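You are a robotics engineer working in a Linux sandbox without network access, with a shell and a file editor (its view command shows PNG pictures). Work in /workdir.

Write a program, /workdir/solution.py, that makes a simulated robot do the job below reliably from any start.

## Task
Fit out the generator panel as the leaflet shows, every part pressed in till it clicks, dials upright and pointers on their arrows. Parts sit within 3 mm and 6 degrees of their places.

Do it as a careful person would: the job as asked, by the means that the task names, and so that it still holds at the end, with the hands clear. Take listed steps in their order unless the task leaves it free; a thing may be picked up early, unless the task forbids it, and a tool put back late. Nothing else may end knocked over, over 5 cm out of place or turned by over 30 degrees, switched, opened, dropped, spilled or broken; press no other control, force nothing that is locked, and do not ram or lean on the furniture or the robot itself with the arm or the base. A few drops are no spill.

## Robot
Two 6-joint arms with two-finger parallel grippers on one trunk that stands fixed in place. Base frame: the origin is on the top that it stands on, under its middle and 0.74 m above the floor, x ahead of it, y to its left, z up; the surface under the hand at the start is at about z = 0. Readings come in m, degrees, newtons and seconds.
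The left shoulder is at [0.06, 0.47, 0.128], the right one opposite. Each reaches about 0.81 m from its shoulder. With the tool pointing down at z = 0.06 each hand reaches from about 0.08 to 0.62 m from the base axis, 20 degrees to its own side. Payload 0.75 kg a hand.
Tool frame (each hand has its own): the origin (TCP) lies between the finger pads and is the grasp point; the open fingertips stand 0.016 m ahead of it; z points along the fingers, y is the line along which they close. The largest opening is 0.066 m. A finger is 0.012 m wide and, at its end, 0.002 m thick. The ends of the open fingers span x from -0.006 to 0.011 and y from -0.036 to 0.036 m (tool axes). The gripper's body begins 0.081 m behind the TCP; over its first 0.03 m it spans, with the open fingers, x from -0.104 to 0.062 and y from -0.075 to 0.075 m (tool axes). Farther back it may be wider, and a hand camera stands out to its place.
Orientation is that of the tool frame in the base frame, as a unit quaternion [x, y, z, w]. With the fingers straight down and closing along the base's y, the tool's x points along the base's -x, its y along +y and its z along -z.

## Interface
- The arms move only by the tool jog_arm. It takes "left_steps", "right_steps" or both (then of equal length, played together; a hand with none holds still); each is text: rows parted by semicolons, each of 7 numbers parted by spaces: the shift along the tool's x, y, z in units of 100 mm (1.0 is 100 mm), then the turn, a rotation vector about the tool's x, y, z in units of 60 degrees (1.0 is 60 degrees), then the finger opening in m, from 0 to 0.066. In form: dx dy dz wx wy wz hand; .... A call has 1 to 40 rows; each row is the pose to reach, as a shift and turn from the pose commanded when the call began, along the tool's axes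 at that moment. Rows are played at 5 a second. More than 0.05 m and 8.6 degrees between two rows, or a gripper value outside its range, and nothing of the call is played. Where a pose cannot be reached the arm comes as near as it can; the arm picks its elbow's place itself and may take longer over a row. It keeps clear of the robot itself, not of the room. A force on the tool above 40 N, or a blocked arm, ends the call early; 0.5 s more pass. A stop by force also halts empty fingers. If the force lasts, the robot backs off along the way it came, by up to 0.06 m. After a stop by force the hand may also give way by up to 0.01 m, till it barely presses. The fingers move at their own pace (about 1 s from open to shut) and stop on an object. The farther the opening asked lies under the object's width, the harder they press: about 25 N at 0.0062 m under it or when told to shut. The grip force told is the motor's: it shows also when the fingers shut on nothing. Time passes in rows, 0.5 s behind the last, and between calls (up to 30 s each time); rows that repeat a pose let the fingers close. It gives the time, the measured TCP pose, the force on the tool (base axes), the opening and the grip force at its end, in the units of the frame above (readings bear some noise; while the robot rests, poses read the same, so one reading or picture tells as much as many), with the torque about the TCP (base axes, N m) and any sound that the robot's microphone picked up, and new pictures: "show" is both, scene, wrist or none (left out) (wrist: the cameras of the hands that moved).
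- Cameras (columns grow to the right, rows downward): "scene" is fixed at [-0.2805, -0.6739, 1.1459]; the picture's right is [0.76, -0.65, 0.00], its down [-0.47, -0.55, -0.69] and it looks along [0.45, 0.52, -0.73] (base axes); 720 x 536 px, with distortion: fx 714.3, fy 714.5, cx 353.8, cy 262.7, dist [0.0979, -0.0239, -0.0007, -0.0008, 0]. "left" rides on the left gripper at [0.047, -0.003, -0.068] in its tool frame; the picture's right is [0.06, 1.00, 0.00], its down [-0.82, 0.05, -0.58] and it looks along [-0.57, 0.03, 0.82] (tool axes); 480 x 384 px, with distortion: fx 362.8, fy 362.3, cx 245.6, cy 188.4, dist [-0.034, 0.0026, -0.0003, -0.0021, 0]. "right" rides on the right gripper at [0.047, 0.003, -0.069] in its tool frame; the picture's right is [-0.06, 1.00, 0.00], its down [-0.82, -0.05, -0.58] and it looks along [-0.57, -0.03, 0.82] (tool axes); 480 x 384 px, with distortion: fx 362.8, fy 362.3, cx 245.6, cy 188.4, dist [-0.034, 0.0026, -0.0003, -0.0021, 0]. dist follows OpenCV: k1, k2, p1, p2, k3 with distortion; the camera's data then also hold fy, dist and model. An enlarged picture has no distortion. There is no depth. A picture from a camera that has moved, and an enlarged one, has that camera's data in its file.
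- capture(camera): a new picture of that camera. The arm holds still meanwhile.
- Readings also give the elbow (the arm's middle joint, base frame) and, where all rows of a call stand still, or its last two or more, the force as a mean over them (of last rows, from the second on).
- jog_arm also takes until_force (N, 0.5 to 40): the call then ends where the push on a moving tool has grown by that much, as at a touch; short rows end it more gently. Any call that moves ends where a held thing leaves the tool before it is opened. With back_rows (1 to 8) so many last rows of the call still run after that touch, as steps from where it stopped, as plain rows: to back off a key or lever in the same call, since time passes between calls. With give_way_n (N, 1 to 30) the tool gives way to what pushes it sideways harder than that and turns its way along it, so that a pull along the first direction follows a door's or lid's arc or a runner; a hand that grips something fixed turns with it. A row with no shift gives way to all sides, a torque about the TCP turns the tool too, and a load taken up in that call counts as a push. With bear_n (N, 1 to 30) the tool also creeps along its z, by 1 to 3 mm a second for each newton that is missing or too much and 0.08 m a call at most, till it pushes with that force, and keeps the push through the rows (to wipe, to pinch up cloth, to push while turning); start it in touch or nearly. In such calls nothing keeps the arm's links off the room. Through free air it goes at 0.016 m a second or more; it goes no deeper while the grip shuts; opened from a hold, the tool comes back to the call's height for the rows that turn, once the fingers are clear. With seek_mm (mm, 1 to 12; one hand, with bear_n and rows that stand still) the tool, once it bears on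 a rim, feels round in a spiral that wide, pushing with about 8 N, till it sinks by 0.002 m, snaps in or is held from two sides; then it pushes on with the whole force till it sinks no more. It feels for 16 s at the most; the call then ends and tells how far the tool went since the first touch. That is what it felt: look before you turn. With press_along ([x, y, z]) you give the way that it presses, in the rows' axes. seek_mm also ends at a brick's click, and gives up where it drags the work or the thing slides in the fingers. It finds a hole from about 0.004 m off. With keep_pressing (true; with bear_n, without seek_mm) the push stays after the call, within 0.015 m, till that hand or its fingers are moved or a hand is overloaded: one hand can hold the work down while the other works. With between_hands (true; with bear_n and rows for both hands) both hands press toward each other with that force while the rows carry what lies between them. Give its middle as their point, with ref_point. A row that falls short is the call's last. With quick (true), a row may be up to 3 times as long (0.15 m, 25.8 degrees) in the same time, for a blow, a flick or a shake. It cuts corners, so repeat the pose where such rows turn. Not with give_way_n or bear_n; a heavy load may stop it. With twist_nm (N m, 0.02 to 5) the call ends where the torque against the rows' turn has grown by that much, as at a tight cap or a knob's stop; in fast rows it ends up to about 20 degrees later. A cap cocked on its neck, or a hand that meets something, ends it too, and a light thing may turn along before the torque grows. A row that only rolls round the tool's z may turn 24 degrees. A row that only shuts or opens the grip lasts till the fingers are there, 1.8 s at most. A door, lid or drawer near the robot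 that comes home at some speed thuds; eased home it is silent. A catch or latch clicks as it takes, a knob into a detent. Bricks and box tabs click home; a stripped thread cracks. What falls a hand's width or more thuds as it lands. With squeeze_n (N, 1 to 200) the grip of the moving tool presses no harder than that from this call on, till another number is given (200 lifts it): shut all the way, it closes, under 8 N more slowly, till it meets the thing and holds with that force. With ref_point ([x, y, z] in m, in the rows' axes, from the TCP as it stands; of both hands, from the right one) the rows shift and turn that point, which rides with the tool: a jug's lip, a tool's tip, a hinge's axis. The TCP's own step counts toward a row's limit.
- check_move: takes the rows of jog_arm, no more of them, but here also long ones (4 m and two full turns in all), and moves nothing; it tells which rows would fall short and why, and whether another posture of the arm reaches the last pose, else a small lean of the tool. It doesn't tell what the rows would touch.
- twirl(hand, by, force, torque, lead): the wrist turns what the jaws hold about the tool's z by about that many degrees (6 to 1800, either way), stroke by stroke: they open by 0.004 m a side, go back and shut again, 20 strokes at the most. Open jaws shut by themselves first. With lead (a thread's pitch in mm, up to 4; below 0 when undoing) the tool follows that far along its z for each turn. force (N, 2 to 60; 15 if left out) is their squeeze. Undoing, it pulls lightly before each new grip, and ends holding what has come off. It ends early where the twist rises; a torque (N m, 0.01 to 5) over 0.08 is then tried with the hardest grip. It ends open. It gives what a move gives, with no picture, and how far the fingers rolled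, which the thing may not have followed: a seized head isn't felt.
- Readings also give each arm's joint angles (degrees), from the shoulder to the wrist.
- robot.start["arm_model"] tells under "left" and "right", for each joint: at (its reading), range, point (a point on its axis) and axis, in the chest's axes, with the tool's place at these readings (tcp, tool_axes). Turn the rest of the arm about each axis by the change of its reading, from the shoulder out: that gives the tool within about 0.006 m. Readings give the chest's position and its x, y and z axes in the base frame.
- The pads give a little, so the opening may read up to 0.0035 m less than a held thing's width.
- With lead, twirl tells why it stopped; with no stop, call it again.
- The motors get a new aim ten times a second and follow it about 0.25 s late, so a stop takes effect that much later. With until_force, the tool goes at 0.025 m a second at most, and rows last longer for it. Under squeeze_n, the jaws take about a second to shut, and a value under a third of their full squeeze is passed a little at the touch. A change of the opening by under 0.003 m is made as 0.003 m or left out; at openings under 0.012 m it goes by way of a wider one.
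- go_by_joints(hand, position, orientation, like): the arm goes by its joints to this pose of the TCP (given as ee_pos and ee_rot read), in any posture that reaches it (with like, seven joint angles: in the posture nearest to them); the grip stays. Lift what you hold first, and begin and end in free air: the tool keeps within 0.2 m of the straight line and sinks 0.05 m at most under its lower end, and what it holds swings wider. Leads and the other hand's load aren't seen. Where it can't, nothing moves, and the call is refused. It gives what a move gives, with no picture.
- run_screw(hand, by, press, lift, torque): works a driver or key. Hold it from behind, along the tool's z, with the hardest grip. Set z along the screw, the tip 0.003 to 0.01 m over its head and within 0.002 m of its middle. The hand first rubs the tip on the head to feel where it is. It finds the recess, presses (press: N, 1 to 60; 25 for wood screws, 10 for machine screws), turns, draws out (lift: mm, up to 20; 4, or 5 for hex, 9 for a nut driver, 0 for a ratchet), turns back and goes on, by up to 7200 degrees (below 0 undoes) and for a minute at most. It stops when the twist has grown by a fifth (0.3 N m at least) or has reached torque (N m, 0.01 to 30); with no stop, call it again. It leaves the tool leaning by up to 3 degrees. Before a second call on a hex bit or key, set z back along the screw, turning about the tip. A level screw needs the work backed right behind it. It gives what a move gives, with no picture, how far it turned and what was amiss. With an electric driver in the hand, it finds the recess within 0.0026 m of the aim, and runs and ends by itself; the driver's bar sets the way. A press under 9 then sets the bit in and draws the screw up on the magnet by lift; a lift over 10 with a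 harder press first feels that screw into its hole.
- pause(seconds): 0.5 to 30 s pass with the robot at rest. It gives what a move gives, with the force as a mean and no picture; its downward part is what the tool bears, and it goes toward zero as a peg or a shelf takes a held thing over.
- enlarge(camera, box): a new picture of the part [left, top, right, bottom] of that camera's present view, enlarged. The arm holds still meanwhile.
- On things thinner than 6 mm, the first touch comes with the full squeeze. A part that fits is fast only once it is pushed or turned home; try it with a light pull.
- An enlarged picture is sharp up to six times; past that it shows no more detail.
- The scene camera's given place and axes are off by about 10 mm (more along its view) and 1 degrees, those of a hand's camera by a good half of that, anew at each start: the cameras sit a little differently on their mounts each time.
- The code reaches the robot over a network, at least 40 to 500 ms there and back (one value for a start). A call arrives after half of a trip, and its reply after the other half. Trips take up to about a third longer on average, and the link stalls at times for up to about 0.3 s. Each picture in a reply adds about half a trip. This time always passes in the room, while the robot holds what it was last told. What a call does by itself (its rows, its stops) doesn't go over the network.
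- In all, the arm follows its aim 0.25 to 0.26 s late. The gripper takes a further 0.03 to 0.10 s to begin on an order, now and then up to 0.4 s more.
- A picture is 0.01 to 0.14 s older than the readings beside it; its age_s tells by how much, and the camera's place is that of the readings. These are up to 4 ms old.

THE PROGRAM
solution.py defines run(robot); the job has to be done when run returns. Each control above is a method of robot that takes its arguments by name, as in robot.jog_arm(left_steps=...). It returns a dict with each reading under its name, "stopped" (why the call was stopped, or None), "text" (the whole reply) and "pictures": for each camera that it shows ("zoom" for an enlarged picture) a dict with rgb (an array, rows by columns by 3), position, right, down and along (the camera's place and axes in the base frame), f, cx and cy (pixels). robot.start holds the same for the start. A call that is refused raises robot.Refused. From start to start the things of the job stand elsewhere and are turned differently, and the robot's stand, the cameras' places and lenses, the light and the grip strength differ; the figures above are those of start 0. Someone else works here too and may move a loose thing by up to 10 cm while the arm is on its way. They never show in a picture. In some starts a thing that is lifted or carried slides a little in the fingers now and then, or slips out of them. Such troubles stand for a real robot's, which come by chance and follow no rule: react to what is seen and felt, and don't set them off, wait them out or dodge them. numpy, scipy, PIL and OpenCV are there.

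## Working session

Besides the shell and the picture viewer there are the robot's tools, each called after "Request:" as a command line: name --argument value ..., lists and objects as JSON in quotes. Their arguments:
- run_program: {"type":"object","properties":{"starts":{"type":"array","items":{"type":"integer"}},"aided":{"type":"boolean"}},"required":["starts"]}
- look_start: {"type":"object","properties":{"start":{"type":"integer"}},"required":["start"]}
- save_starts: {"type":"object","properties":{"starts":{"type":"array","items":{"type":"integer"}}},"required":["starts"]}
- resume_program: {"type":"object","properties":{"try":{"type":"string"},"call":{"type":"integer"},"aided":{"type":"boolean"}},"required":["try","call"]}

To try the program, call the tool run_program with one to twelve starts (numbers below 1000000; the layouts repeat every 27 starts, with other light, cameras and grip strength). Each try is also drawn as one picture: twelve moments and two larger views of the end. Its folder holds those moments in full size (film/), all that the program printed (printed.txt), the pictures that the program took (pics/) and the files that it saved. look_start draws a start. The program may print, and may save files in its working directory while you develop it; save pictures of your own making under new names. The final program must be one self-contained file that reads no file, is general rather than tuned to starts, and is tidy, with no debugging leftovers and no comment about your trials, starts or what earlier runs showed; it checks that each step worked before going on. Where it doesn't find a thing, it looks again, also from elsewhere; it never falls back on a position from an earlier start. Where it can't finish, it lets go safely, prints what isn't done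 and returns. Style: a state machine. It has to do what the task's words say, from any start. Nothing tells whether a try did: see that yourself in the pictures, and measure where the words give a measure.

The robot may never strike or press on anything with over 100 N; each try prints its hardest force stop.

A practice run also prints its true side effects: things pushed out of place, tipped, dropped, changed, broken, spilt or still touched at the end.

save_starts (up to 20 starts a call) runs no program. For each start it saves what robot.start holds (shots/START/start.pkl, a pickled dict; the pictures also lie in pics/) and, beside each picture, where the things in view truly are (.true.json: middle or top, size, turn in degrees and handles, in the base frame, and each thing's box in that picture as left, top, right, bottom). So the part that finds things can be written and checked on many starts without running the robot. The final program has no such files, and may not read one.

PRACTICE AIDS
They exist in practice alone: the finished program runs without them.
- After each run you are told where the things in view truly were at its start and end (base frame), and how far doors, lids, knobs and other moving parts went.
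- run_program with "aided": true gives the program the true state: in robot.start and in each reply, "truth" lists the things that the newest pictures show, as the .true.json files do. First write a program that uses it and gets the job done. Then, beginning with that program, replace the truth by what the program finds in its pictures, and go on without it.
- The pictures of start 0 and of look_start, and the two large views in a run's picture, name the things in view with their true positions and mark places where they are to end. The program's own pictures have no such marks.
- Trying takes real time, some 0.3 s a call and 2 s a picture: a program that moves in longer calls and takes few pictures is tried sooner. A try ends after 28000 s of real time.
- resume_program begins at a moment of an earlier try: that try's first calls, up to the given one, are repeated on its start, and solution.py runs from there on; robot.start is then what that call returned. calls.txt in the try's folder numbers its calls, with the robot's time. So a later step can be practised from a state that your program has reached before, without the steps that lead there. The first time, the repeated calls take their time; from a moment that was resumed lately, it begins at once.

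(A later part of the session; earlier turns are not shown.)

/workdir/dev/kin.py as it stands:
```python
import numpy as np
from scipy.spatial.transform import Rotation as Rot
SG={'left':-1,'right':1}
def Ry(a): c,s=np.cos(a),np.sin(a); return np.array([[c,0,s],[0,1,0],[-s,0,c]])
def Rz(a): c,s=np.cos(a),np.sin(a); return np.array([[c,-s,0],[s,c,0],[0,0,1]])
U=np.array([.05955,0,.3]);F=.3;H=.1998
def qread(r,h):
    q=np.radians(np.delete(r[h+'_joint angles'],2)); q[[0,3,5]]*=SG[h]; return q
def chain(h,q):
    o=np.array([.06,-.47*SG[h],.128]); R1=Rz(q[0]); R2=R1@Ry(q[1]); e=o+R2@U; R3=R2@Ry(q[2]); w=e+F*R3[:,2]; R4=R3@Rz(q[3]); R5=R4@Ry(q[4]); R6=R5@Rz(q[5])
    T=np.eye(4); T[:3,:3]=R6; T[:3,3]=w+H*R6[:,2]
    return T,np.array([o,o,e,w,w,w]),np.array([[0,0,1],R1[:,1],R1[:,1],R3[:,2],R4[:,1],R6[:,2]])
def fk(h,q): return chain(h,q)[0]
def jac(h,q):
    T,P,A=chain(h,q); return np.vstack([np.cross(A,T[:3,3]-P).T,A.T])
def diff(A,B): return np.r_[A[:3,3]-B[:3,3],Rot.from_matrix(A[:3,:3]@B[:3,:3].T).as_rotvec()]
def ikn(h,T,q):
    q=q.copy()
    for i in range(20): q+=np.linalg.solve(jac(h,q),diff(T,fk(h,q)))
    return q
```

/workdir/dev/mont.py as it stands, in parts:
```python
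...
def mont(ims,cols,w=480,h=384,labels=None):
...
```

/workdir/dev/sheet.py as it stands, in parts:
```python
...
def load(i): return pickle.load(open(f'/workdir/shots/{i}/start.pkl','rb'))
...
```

View /workdir/v/m.jpg

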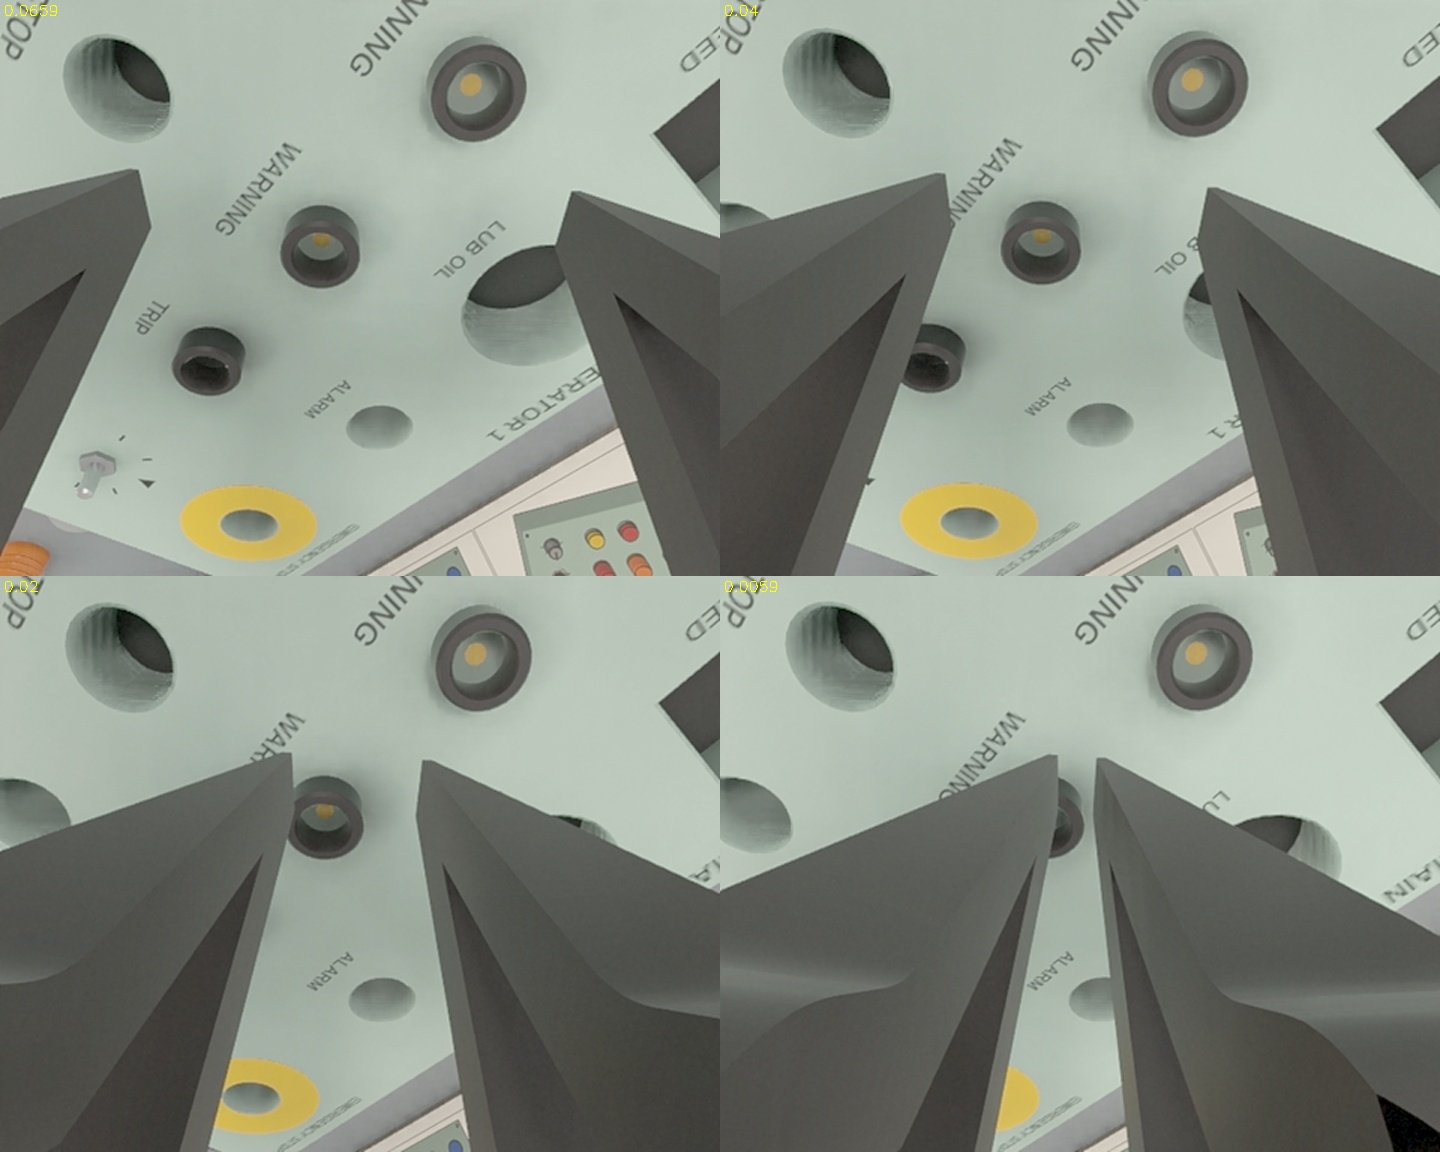

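View /workdir/start0/pics/000_scene.png

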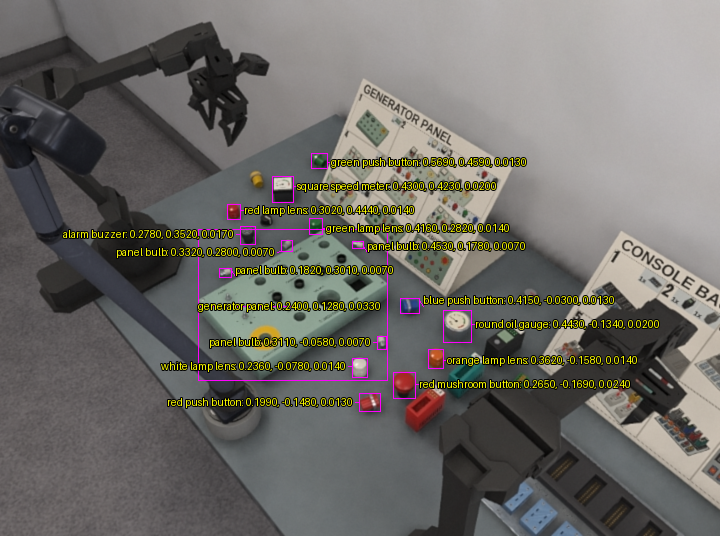

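```bash
cd /workdir && cat dev/ptrack.py dev/kfit2.py dev/mont.py dev/ortho.py; echo ------; cat solution.py | tail -45; ls shots/0 shots/0/pics; cat shots/0/pics/000_scene.true.json | head -50
```

```text
import numpy as np, cv2, pickle, sys
from scipy.spatial.transform import Rotation as Rot
from scipy.optimize import least_squares
def camT(z):
    T=np.eye(4); R=np.c_[z['right'],z['down'],z['along']]; u,_,v=np.linalg.svd(R); T[:3,:3]=u@v; T[:3,3]=z['position']; return T
CIRC=np.array([[-42.04,61.2,23.4],[30.55,61.15,11.83],[113,61.05,28.75],[-128.55,-65.65,11.8],[-73.2,-65.65,11.8],[-17.9,-65.65,11.8],[37.4,-65.65,11.8]],float)
SQ=np.array([-118.2,61.05,22.85])
LAMP=[-129,-73.5,-18,37.5]
def model(C=CIRC,S=SQ):
    P=[];N=[];I=[]
    for k,(x,y,r) in enumerate(C):
        a=np.linspace(0,2*np.pi,24 if r<15 else 48,endpoint=False); n=np.c_[np.cos(a),np.sin(a)]
        P.append([x,y]+r*n);N.append(n);I+=[k]*len(a)
    t=np.linspace(-.85,.85,12)
    for n in np.array([[1,0],[0,1],[-1,0],[0,-1.]]):
        P.append(S[:2]+S[2]*(n+t[:,None]*[-n[1],n[0]]));N.append(np.tile(n,(12,1)));I+=[len(C)]*12
    P=np.vstack(P)/1000;N=np.vstack(N)
    return np.c_[P,np.zeros(len(P))],np.c_[N,np.zeros(len(P))],np.array(I)
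def proj(z,T,P):
    X=P@T[:3,:3].T+T[:3,3]; return X[:,:2]/np.maximum(X[:,2:],1e-3)*z['f']+[z['cx'],z['cy']]
def upd(T,x):
    D=np.eye(4); D[:3,:3]=Rot.from_rotvec(x[:3]).as_matrix(); D[:3,3]=x[3:6]; return D@T
def green(rgb):
    f=cv2.GaussianBlur(rgb.astype('f4'),(0,0),1); r,g,b=cv2.split(f)
    return ((g-r)/(g+10)>.08)&((g-b)/(g+10)>-.02)&(g>70)
def rectify(z,T,img,S,W,H):
    gx,gy=np.meshgrid((np.arange(int(W*S))+.5)/S-W/2,H/2-(np.arange(int(H*S))+.5)/S)
    uv=proj(z,T,np.c_[gx.ravel(),gy.ravel(),0*gx.ravel()]/1000).reshape(*gx.shape,2).astype('f4')
    return cv2.remap(img,uv[...,0],uv[...,1],cv2.INTER_LINEAR)
def templ(S,W,H):
    gx,gy=np.meshgrid((np.arange(int(W*S))+.5)/S-W/2,H/2-(np.arange(int(H*S))+.5)/S)
    m=(abs(gx)<160)&(abs(gy)<105)
    for x,y,r in list(CIRC)+[(x,-5,11) for x in LAMP]: m&=np.hypot(gx-x,gy-y)>r
    m&=np.maximum(abs(gx-SQ[0]),abs(gy-SQ[1]))>SQ[2]
    return m.astype('f4')*2-1
def coarse(z,T):
    g=green(z['rgb']).astype('f4')*2-1
    dark=(z['rgb'].max(2)<60).astype('u1'); dark=cv2.morphologyEx(dark,cv2.MORPH_OPEN,np.ones((5,5)))
    n,l=cv2.connectedComponents(dark); g[np.isin(l,[k for k in (l[-40,3],l[-40,-3]) if k])]=0
    t=templ(.5,360,250); best=None
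    for a in (-4,-2,0,2,4):
      for dz in (-.02,-.01,0,.01,.02):
        D=np.eye(4); D[:3,:3]=Rot.from_euler('z',a,degrees=True).as_matrix(); D[2,3]=dz
        r=rectify(z,T@D,g,.5,440,330); c=cv2.matchTemplate(r,t,cv2.TM_CCORR)/np.abs(r).sum(); _,m,_,p=cv2.minMaxLoc(c)
        if best is None or m>best[0]:
            E=np.eye(4); E[:2,3]=[(p[0]-20)*.002,-(p[1]-20)*.002]; best=m,T@D@E
    return best[1]
def edges(z,T,rad,P,N):
    im=z['rgb'].astype('f4'); ch=im[...,2]*.5+im[...,1]*.5; G=green(z['rgb']).astype('f4')
    p=proj(z,T,P); t=proj(z,T,P+1e-4*np.cross([0,0,1],N))-p; t/=np.linalg.norm(t,axis=1)[:,None]; n=np.c_[t[:,1],-t[:,0]]
    n*=np.sign(((proj(z,T,P+1e-4*N)-p)*n).sum(1))[:,None]
    s=np.arange(-rad-2,rad+2.01,.5); q=(p[:,None]+s[None,:,None]*n[:,None]).astype('f4')
    v=cv2.remap(cv2.GaussianBlur(ch,(0,0),.6),q[...,0],q[...,1],cv2.INTER_CUBIC); g=cv2.remap(G,q[...,0],q[...,1],cv2.INTER_LINEAR)
    d=np.zeros_like(v); d[:,1:-1]=v[:,2:]-v[:,:-2]; d*=np.roll(g,-5,1)>.5; d[:,:4]=0; d[:,-5:]=0
    k=d.argmax(1); i=np.arange(len(k)); a,b,c=d[i,k-1],d[i,k],d[i,np.minimum(k+1,len(s)-1)]
    off=s[k]+.5*(a-c)/(2*(a-2*b+c)-1e-6)
    ok=(b>4)&(a>0)&(c>0)&(p>4).all(1)&(p<[475,379]).all(1)
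    return ok,p+off[:,None]*n,n
def fit(z,T,rads=(14,10,6,4,3,3),M=None):
    P,N,I=M or model()
    for rad in rads:
        ok,q,n=edges(z,T,rad,P,N)
        if ok.sum()<15: return None
        f=lambda x:((proj(z,upd(T,x),P[ok])-q[ok])*n[ok]).sum(1)
        r=least_squares(f,np.zeros(6),loss='cauchy',f_scale=rad/8,x_scale=[1,1,1,.2,.2,.2]); T=upd(T,r.x)
    good=abs(r.fun)<1
    return T,np.where(ok)[0][good],q[ok][good],n[ok][good],r.fun[good].std()
if __name__=='__main__':
    PP={3:(.32,.11,-90),4:(.32,.11,-90),14:(.32,.11,-90),10:(.261,.108,-92)}
    out={}
    for st,(x,y,a) in PP.items():
        W=np.eye(4); W[:3,:3]=Rot.from_euler('z',a,degrees=True).as_matrix(); W[:3,3]=[x,y,.05]; out[st]=[]
        for k,(h,r,z) in enumerate(pickle.load(open(f'runs/006_start{st}/data.pkl','rb'))):
            T0=np.linalg.inv(camT(z))@W; res=fit(z,coarse(z,T0))
            if res is None: print(st,k,'fail'); continue
            C=W@np.linalg.inv(res[0]); e=(C[:3,3]-z['position'])*1000; w=Rot.from_matrix(C[:3,:3]@camT(z)[:3,:3].T).as_rotvec(degrees=True)
            if 0: print(st,k,h,len(res[1]),'%.2f'%res[4],e.round(1),w.round(2))
            out[st].append(dict(h=h,r=r,z={a:b for a,b in z.items() if a!='rgb'},res=res,W=W,k=k))
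    pickle.dump(out,open('dev/pnp.pkl','wb'))
import sys; sys.path.insert(0,'dev')
from ptrack import *
from kin import *; from lib0 import pose
out=pickle.load(open('dev/pnp.pkl','rb'))
np.set_printoptions(suppress=True,precision=2,linewidth=170)
def grav(h,q):
    T,Pj,A=chain(h,q); o,e,w=Pj[0],Pj[2],Pj[3]; g=np.array([0,0,-9.81])
    ms=[(.8,(o+e)/2,2),(.7,(e+w)/2,4),(.7,w+T[:3,:3]@[-.015,0,.08],6)]
    return np.array([sum(A[j]@np.cross(c-Pj[j],m*g) for m,c,n in ms if j<n) for j in range(6)])
for st,h in ((14,'left'),(4,'left'),(10,'left')):
    L=[o for o in out[st] if o['h']==h and len(o['res'][1])>60 and o['k']%28<17]
    M=[np.linalg.inv(pose(o['r'],h))@camT(o['z']) for o in L]; M0=np.eye(4); M0[:3,3]=np.mean([m[:3,3] for m in M],0); M0[:3,:3]=Rot.from_matrix([m[:3,:3] for m in M]).mean().as_matrix()
    for o in L:
        o['q']=ikn(h,camT(o['z'])@np.linalg.inv(M0),qread(o['r'],h)); o['g']=grav(h,o['q']); W=o['W'].copy(); W[2,3]=.054; o['C']=W@np.linalg.inv(o['res'][0])
    Mx=lambda x:M0@upd(np.eye(4),x[6:12]*([1/57.3]*3+[.001]*3))
    def res(x): return np.r_[np.concatenate([diff(fk(h,o['q']+np.radians(x[:6]))@Mx(x),o['C'])*([1000]*3+[200]*3) for o in L]),x*.05]
    r=least_squares(res,np.zeros(12),loss='cauchy',f_scale=1); print(st,h,r.x); prev=L[0]['q']
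    for o in L:
        qt=ikn(h,o['C']@np.linalg.inv(Mx(r.x)),o['q']); print('%2d %3d %.2f'%(o['k'],len(o['res'][1]),o['res'][4]),np.degrees(qt-o['q']),np.degrees(o['q']).round(0),o['g'][3:5]); prev=o['q']
import sys,cv2,numpy as np,os
def mont(ims,cols,w=480,h=384,labels=None):
    out=[]
    for k,im in enumerate(ims):
        s=min(w/im.shape[1],h/im.shape[0]); r=cv2.resize(im,None,fx=s,fy=s,interpolation=cv2.INTER_AREA if s<1 else cv2.INTER_CUBIC)
        c=np.zeros((h,w,3),np.uint8); c[:min(h,r.shape[0]),:min(w,r.shape[1])]=r[:h,:w]
        if labels: cv2.putText(c,str(labels[k]),(3,15),0,.5,(0,255,255),1)
        out.append(c)
    while len(out)%cols: out.append(np.zeros((h,w,3),np.uint8))
    return np.vstack([np.hstack(out[i:i+cols]) for i in range(0,len(out),cols)])
if __name__=='__main__':
    cols=int(sys.argv[1]); w=int(sys.argv[2]); fs=sys.argv[3:]
    cv2.imwrite('/workdir/v/m.jpg',mont([cv2.imread(f) for f in fs],cols,w,int(w*.8),[os.path.basename(f) for f in fs]),[cv2.IMWRITE_JPEG_QUALITY,90])
import pickle,cv2,sys,numpy as np
sys.path.insert(0,'dev')
from mont import mont
def view(z,P,S=7,N=448,up=(0,0,1)):
    P=np.array(P,float); d=P-z['position']; D=np.linalg.norm(d); a=d/D
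    r=np.cross(a,up); r/=np.linalg.norm(r); dn=np.cross(a,r)
    g=(np.mgrid[:N,:N]-N/2)/S/1000
    X=d+g[1][...,None]*r+g[0][...,None]*dn
    w=X@z['along']; u=z['f']*(X@z['right'])/w+z['cx']; v=z['f']*(X@z['down'])/w+z['cy']
    o=cv2.remap(z['rgb'][:,:,::-1],u.astype('f4'),v.astype('f4'),cv2.INTER_CUBIC)
    return o,np.degrees(np.arcsin(-a[2]))
def at(z,u,v,h):
    d=z['along']+z['right']*(u-z['cx'])/z['f']+z['down']*(v-z['cy'])/z['f']; return z['position']+d*(h-z['position'][2])/d[2]
if __name__=='__main__':
    d=pickle.load(open('runs/007_start12/data.pkl','rb')); k=1.8
    L=[(0,203,143,.02),(1,222,143,.02),(2,195,150,.017),(3,203,152,.024),(3,80,78,.009),(0,60,120,.009),(7,285,87,.014),(7,208,157,.007),(12,213,153,.013),(14,210,146,.013),(21,238,22,.056),(21,188,146,.057)]
    ims=[];lab=[]
    for i,u,v,h in L:
        z=d[i][1]; o,e=view(z,at(z,u*k,v*k,h))
        o=np.clip((o/255.)**.7*255,0,255).astype('u1')
        for j in range(-30,31,5):
            cv2.line(o,(224+7*j,440),(224+7*j,447 if j%10 else 430),(0,255,255)); cv2.line(o,(0,224+7*j),(7 if j%10 else 16,224+7*j),(0,255,255))
        ims.append(o);lab.append('%s el %.1f'%(d[i][0]['name'],e))
    cv2.imwrite('v/m.jpg',mont(ims,4,448,448,lab),[1,92])
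------
    T=np.eye(4); T[:3,:3]=(Rot.from_euler('z',yaw,degrees=True)*Rot.from_euler('y',180+lean,degrees=True)).as_matrix(); T[:3,3]=p; return T
class A:
    def __init__(s,robot):
        s.r=robot; s.last=robot.start; s.open={'left':.066,'right':.066}; s.log=[]
    def rows(s,h,T,hold=1,step=.03,ang=7):
        D=np.linalg.inv(pose(s.last,h))@T
        t=D[:3,3]; w=Rot.from_matrix(D[:3,:3]).as_rotvec(degrees=True)
        n=int(max(1,np.ceil(np.linalg.norm(t)/step),np.ceil(np.linalg.norm(w)/ang)))
        return ';'.join(' '.join('%.5f'%x for x in [*(t*min(1,i/n)*10),*(w*min(1,i/n)/60),s.open[h]]) for i in range(1,n+1+hold))
    def go(s,h,T,hold=1,step=.03,**k):
        t0=time.time()
        r=s.r.jog_arm(**{h+'_steps':s.rows(h,T,hold,step)},**k); s.last=r
        P=pose(r,h); e=P[:3,3]-T[:3,3]; a=Rot.from_matrix(P[:3,:3]@T[:3,:3].T).as_rotvec(degrees=True)
        print(h,'t',r['time_s'],'err',np.round(e*1000,1),np.round(a,2),'F',r[h+'_ft_force'],r['stopped'],'real %.1f'%(time.time()-t0))
        s.log.append(r); return r
def run(robot):
    h='left'; r=robot.start; log=[]; op=.066
    r=robot.go_by_joints(hand='right',position=[.3,-.45,.3],orientation=[0,1,0,0]); cmd=pose(r,h)
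    def go(Ts,hold=0,tag='',step=.03,**k):
        nonlocal cmd,r
        if not isinstance(Ts,list):
            D=np.linalg.inv(cmd)@Ts; t=D[:3,3]; w=Rot.from_matrix(D[:3,:3]).as_rotvec(degrees=True)
            n=int(max(1,np.ceil(np.linalg.norm(t)/step),np.ceil(np.linalg.norm(w)/7)))
            R=[[*(t*min(1,i/n)*10),*(w*min(1,i/n)/60),op] for i in range(1,n+1+hold)]; T=Ts
        else:
            R=[]
            for T in Ts:
                D=np.linalg.inv(cmd)@T; R.append([*D[:3,3]*10,*Rot.from_matrix(D[:3,:3]).as_rotvec(degrees=True)/60,op])
        r=robot.jog_arm(left_steps=';'.join(' '.join('%.6f'%x for x in row) for row in R),**k); cmd=T.copy(); log.append((tag,cmd,{a:b for a,b in r.items() if a!='pictures'}))
    T=down([.3,.15,.12],-50); go(T,1,'big'); q=ikn(h,T,qread(r,h))
    pics=[]
    for op in (.066,.04,.02,.005):
        go(T,5,'open'); pics.append((r['left_opening'],robot.enlarge(camera=h,box=[0,0,480,384])['pictures']['zoom'],robot.enlarge(camera=h,box=[60,40,420,328])['pictures']['zoom']))
    for j,st in ((0,.03),(2,.06),(3,.08),(4,.08)):
        q[j]+=np.radians(2); go(fk(h,q),2,'j%d big'%j)
        for i in range(10):
            q[j]+=np.radians(st); go(fk(h,q),0,'j%d small'%j)
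    for i in range(10):
        T=down([.3+.0004*i,.15,.10],-50); U=T.copy(); U[:3,3]+=[.004,.004,.02]; V=T.copy(); V[:3,3]+=[.002,.002,.008]
        go([U,U,V,T,T],tag='appr')
    rng=np.random.default_rng(0)
    for i in range(10):
        T=down([.3+rng.uniform(-.003,.003),.15+rng.uniform(-.003,.003),.10],-50); q=ikn(h,T,q); W=np.radians([.25,0,.5,.5,.4,.25])
        go([fk(h,q+W*a*(-1)**k) for k,a in enumerate([2.2,2.,1.8,1.6,1.4,1.2,1.,.8,0])],tag='dither')
    pickle.dump((log,pics),open('data.pkl','wb'))
shots/0:
pics
start.pkl

shots/0/pics:
000_left.json
000_left.png
000_left.true.json
000_right.json
000_right.png
000_right.true.json
000_scene.json
000_scene.png
000_scene.true.json
{"time_s": 0.0, "things": [{"name": "generator panel", "centre": [0.24, 0.128, 0.033], "size": [0.32, 0.21, 0.066], "yaw": 179.0, "tilt": 0, "foot_top_z": [0.0, 0.066], "box": [198, 229, 387, 380]}, {"name": "square speed meter", "centre": [0.43, 0.423, 0.02], "size": [0.048, 0.048, 0.039], "yaw": -36.0, "tilt": 0, "foot_top_z": [0.0, 0.039], "box": [272, 176, 293, 202]}, {"name": "round oil gauge", "centre": [0.443, -0.134, 0.02], "size": [0.052, 0.052, 0.039], "yaw": -105.0, "tilt": 0, "foot_top_z": [0.0, 0.039], "box": [443, 310, 471, 342]}, {"name": "alarm buzzer", "centre": [0.278, 0.352, 0.017], "size": [0.03, 0.03, 0.033], "yaw": 99.0, "tilt": 0, "foot_top_z": [0.0, 0.033], "box": [240, 226, 255, 244]}, {"name": "red mushroom button", "centre": [0.265, -0.169, 0.024], "size": [0.04, 0.04, 0.048], "yaw": 39.0, "tilt": 0, "foot_top_z": [0.0, 0.048], "box": [393, 372, 415, 398]}, {"name": "panel bulb", "centre": [0.182, 0.301, 0.007], "size": [0.013, 0.013, 0.024], "yaw": 164.0, "tilt": 90, "foot_top_z": [0.0, 0.013], "box": [219, 268, 231, 277]}, {"name": "panel bulb", "centre":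 [0.311, -0.058, 0.007], "size": [0.013, 0.013, 0.024], "yaw": -119.0, "tilt": 90, "foot_top_z": [0.0, 0.013], "box": [377, 336, 386, 349]}, {"name": "panel bulb", "centre": [0.453, 0.178, 0.007], "size": [0.013, 0.013, 0.024], "yaw": 123.0, "tilt": 90, "foot_top_z": [0.0, 0.013], "box": [352, 241, 363, 248]}, {"name": "panel bulb", "centre": [0.332, 0.28, 0.007], "size": [0.013, 0.013, 0.024], "yaw": -160.0, "tilt": 90, "foot_top_z": [0.0, 0.013], "box": [281, 240, 292, 251]}, {"name": "white lamp lens", "centre": [0.236, -0.078, 0.014], "size": [0.028, 0.028, 0.029], "yaw": 117.0, "tilt": 0, "foot_top_z": [0.0, 0.029], "box": [352, 358, 367, 377]}, {"name": "green lamp lens", "centre": [0.416, 0.282, 0.014], "size": [0.028, 0.028, 0.029], "yaw": 5.0, "tilt": 0, "foot_top_z": [0.0, 0.029], "box": [309, 218, 322, 234]}, {"name": "orange lamp lens", "centre": [0.362, -0.158, 0.014], "size": [0.028, 0.028, 0.029], "yaw": 8.0, "tilt": 0, "foot_top_z": [0.0, 0.029], "box": [428, 349, 443, 368]}, {"name": "red lamp lens", "centre": [0.302, 0.444, 0.014], "size": [0.028, 0.028, 0.029], "yaw": -50.0, "tilt": 0, "foot_top_z": [0.0, 0.029], "box": [227, 204, 240, 219]}, {"name": "blue push button", "centre": [0.415, -0.03, 0.013], "size": [0.027, 0.027, 0.033], "yaw": -25.0, "tilt": 83, "foot_top_z": [-0.003, 0.028], "box": [400, 298, 419, 313]}, {"name": "green push button", "centre": [0.569, 0.459, 0.013], "size": [0.027, 0.027, 0.033], "yaw": -81.0, "tilt": 83, "foot_top_z": [-0.003, 0.028], "box": [311, 153, 327, 168]}, {"name": "red push button", "centre": [0.199, -0.148, 0.013], "size": [0.027, 0.027, 0.033], "yaw": 158.0, "tilt": 83, "foot_top_z": [-0.003, 0.028], "box": [359, 393, 380, 411]}]}
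```

View /workdir/v/leaf.jpg

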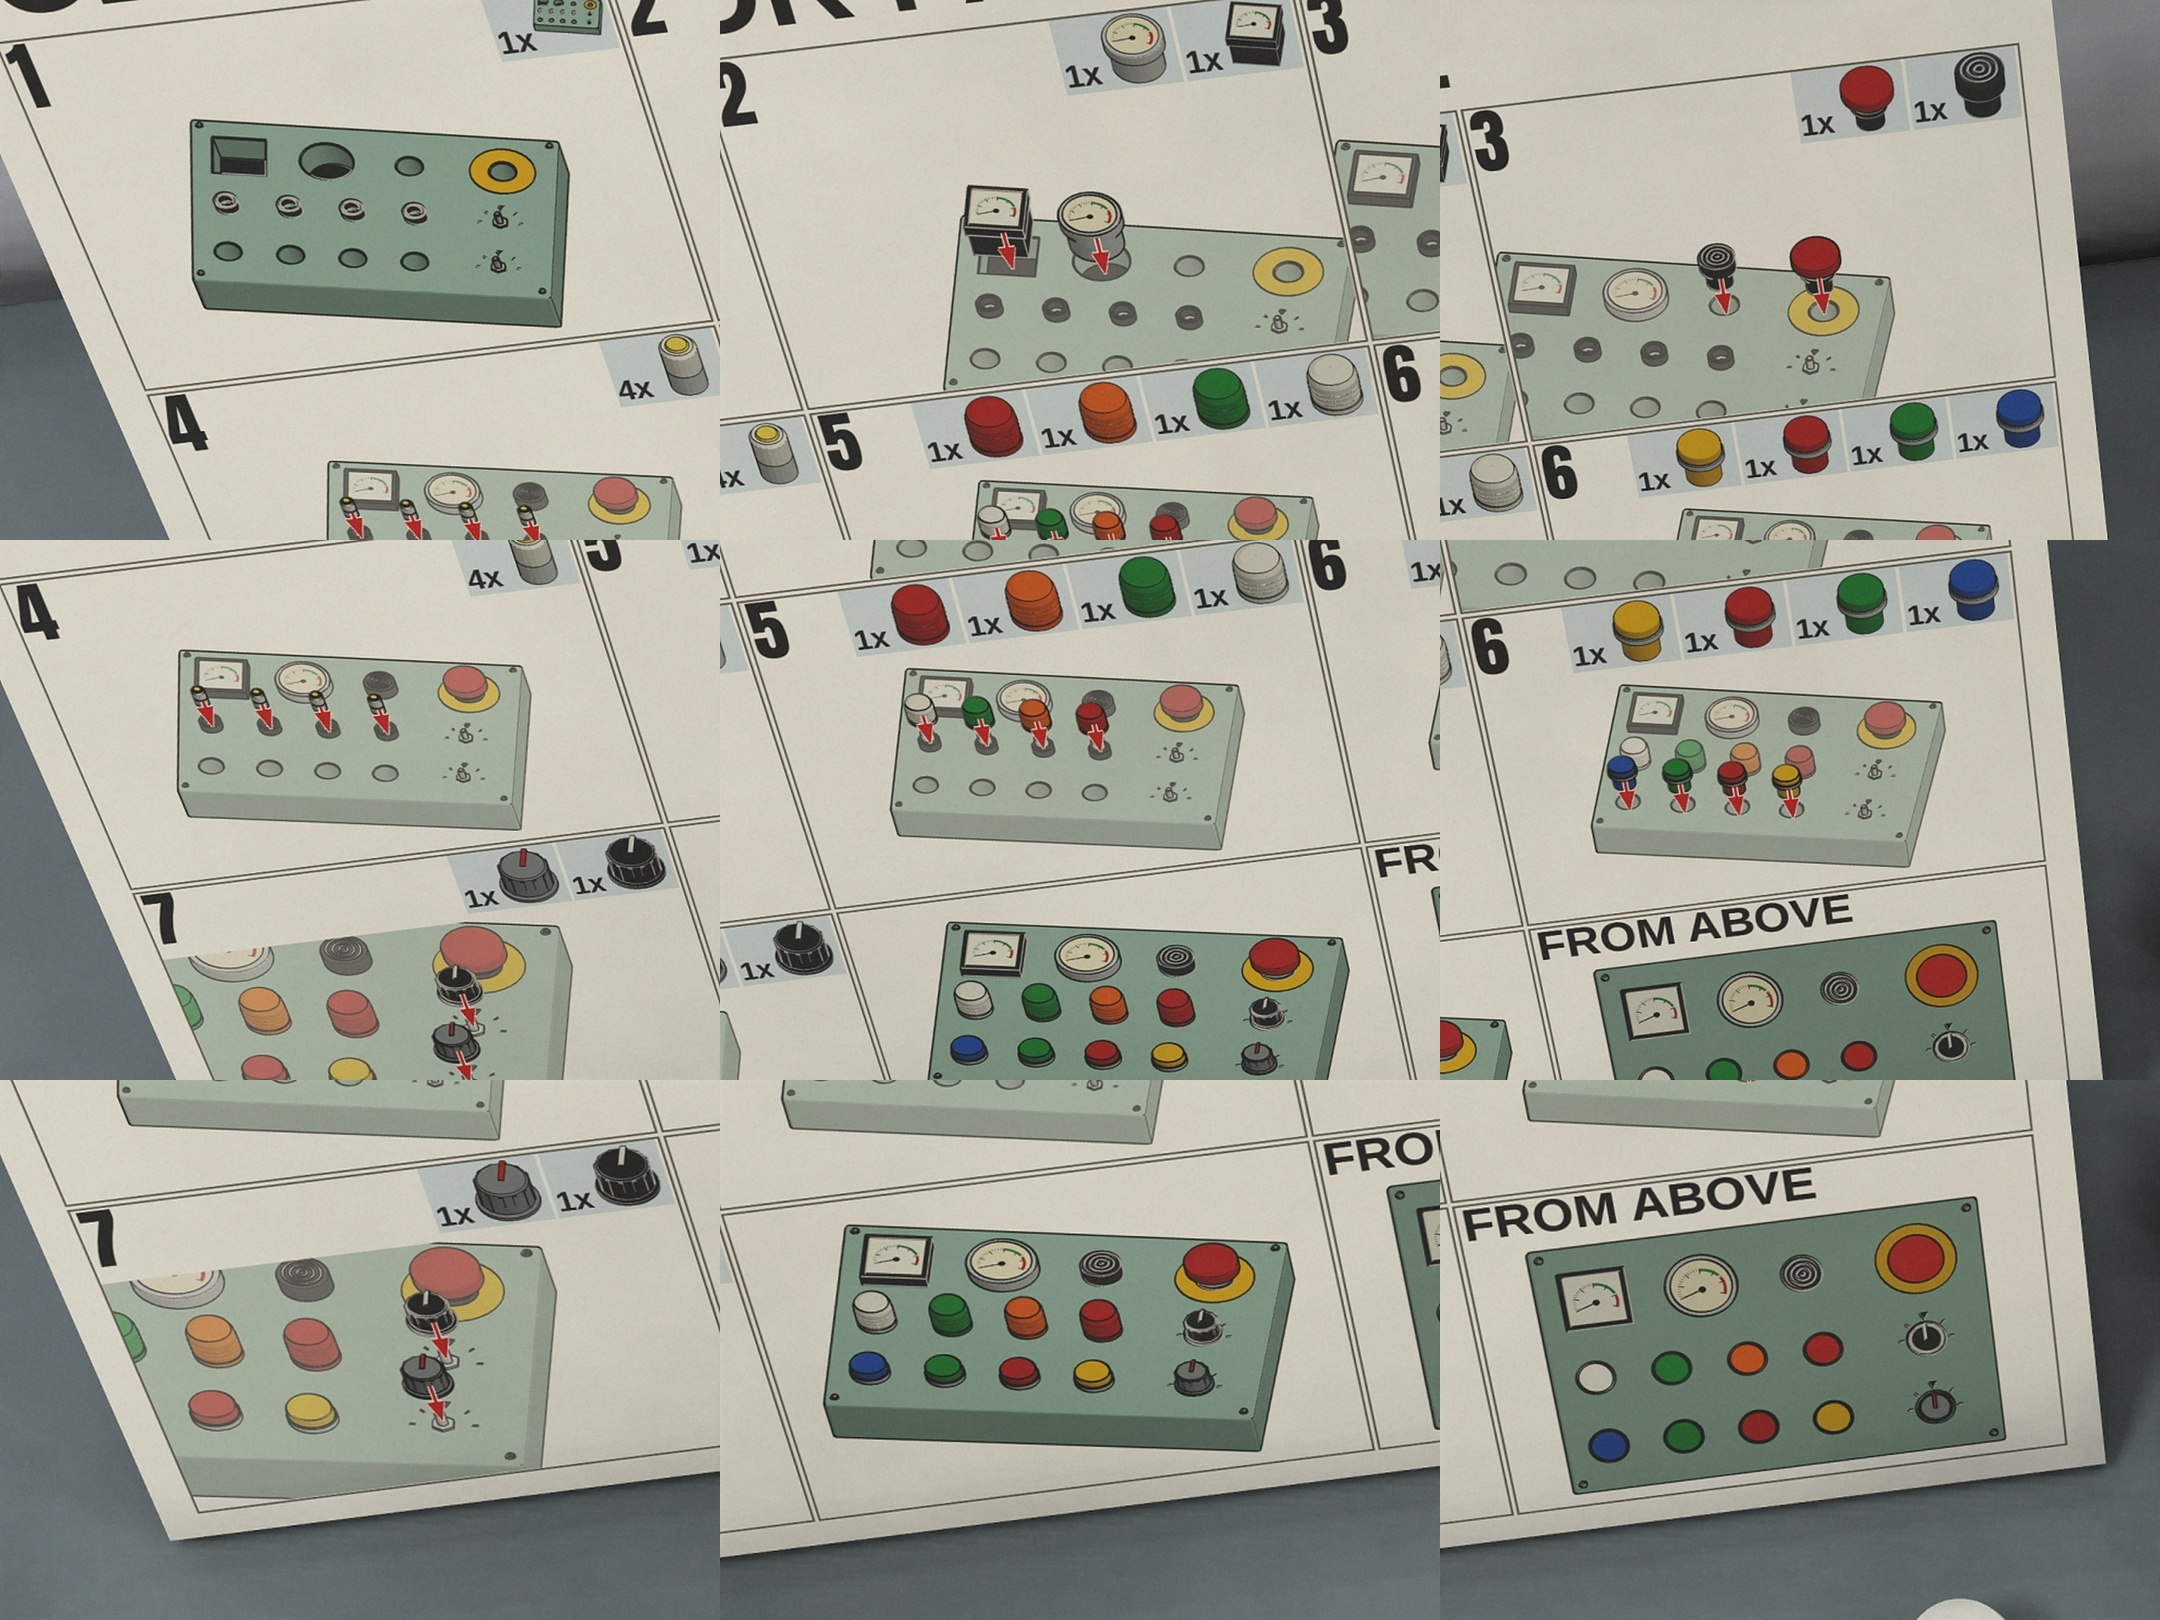

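```bash
cd /workdir && cat > dev/fing0.py <<'E'
import sys; sys.path.insert(0,'dev')
from ptrack import *; from lib0 import pose
from mont import mont
log,pics=pickle.load(open('runs/010_start16/data.pkl','rb'))
ims=[]
for op,z,zc in pics[:3:2]:
    print(op,{k:v for k,v in z.items() if k!='rgb'})
    im=np.clip((z['rgb'][:,:,::-1]/255.)**.6*255,0,255).astype('u1'); ims.append(im)
for st in (3,10):
    d=pickle.load(open(f'runs/006_start{st}/data.pkl','rb'))
    for h in ('left','right'):
        a=np.mean([z['rgb'] for hh,r,z in d if hh==h],0); ims.append(np.clip((a[:,:,::-1]/255.)**.6*255,0,255).astype('u1'))
cv2.imwrite('v/m.jpg',mont(ims,3,720,576),[1,90])
E
python3 dev/fing0.py
```

```text
0.0659 {'position': array([0.2677, 0.1874, 0.1883]), 'right': array([0.7251, 0.6886, 0.0093]), 'down': array([ 0.5624, -0.5998,  0.5693]), 'along': array([ 0.3975, -0.4075, -0.8221]), 'f': 352.6, 'cx': 244.3, 'cy': 188.1, 'age_s': 0.018}
0.02 {'position': array([0.2674, 0.1857, 0.1883]), 'right': array([0.7248, 0.6889, 0.0115]), 'down': array([ 0.5606, -0.5995,  0.5714]), 'along': array([ 0.4005, -0.4076, -0.8206]), 'f': 352.6, 'cx': 244.3, 'cy': 188.1, 'age_s': 0.044}
```

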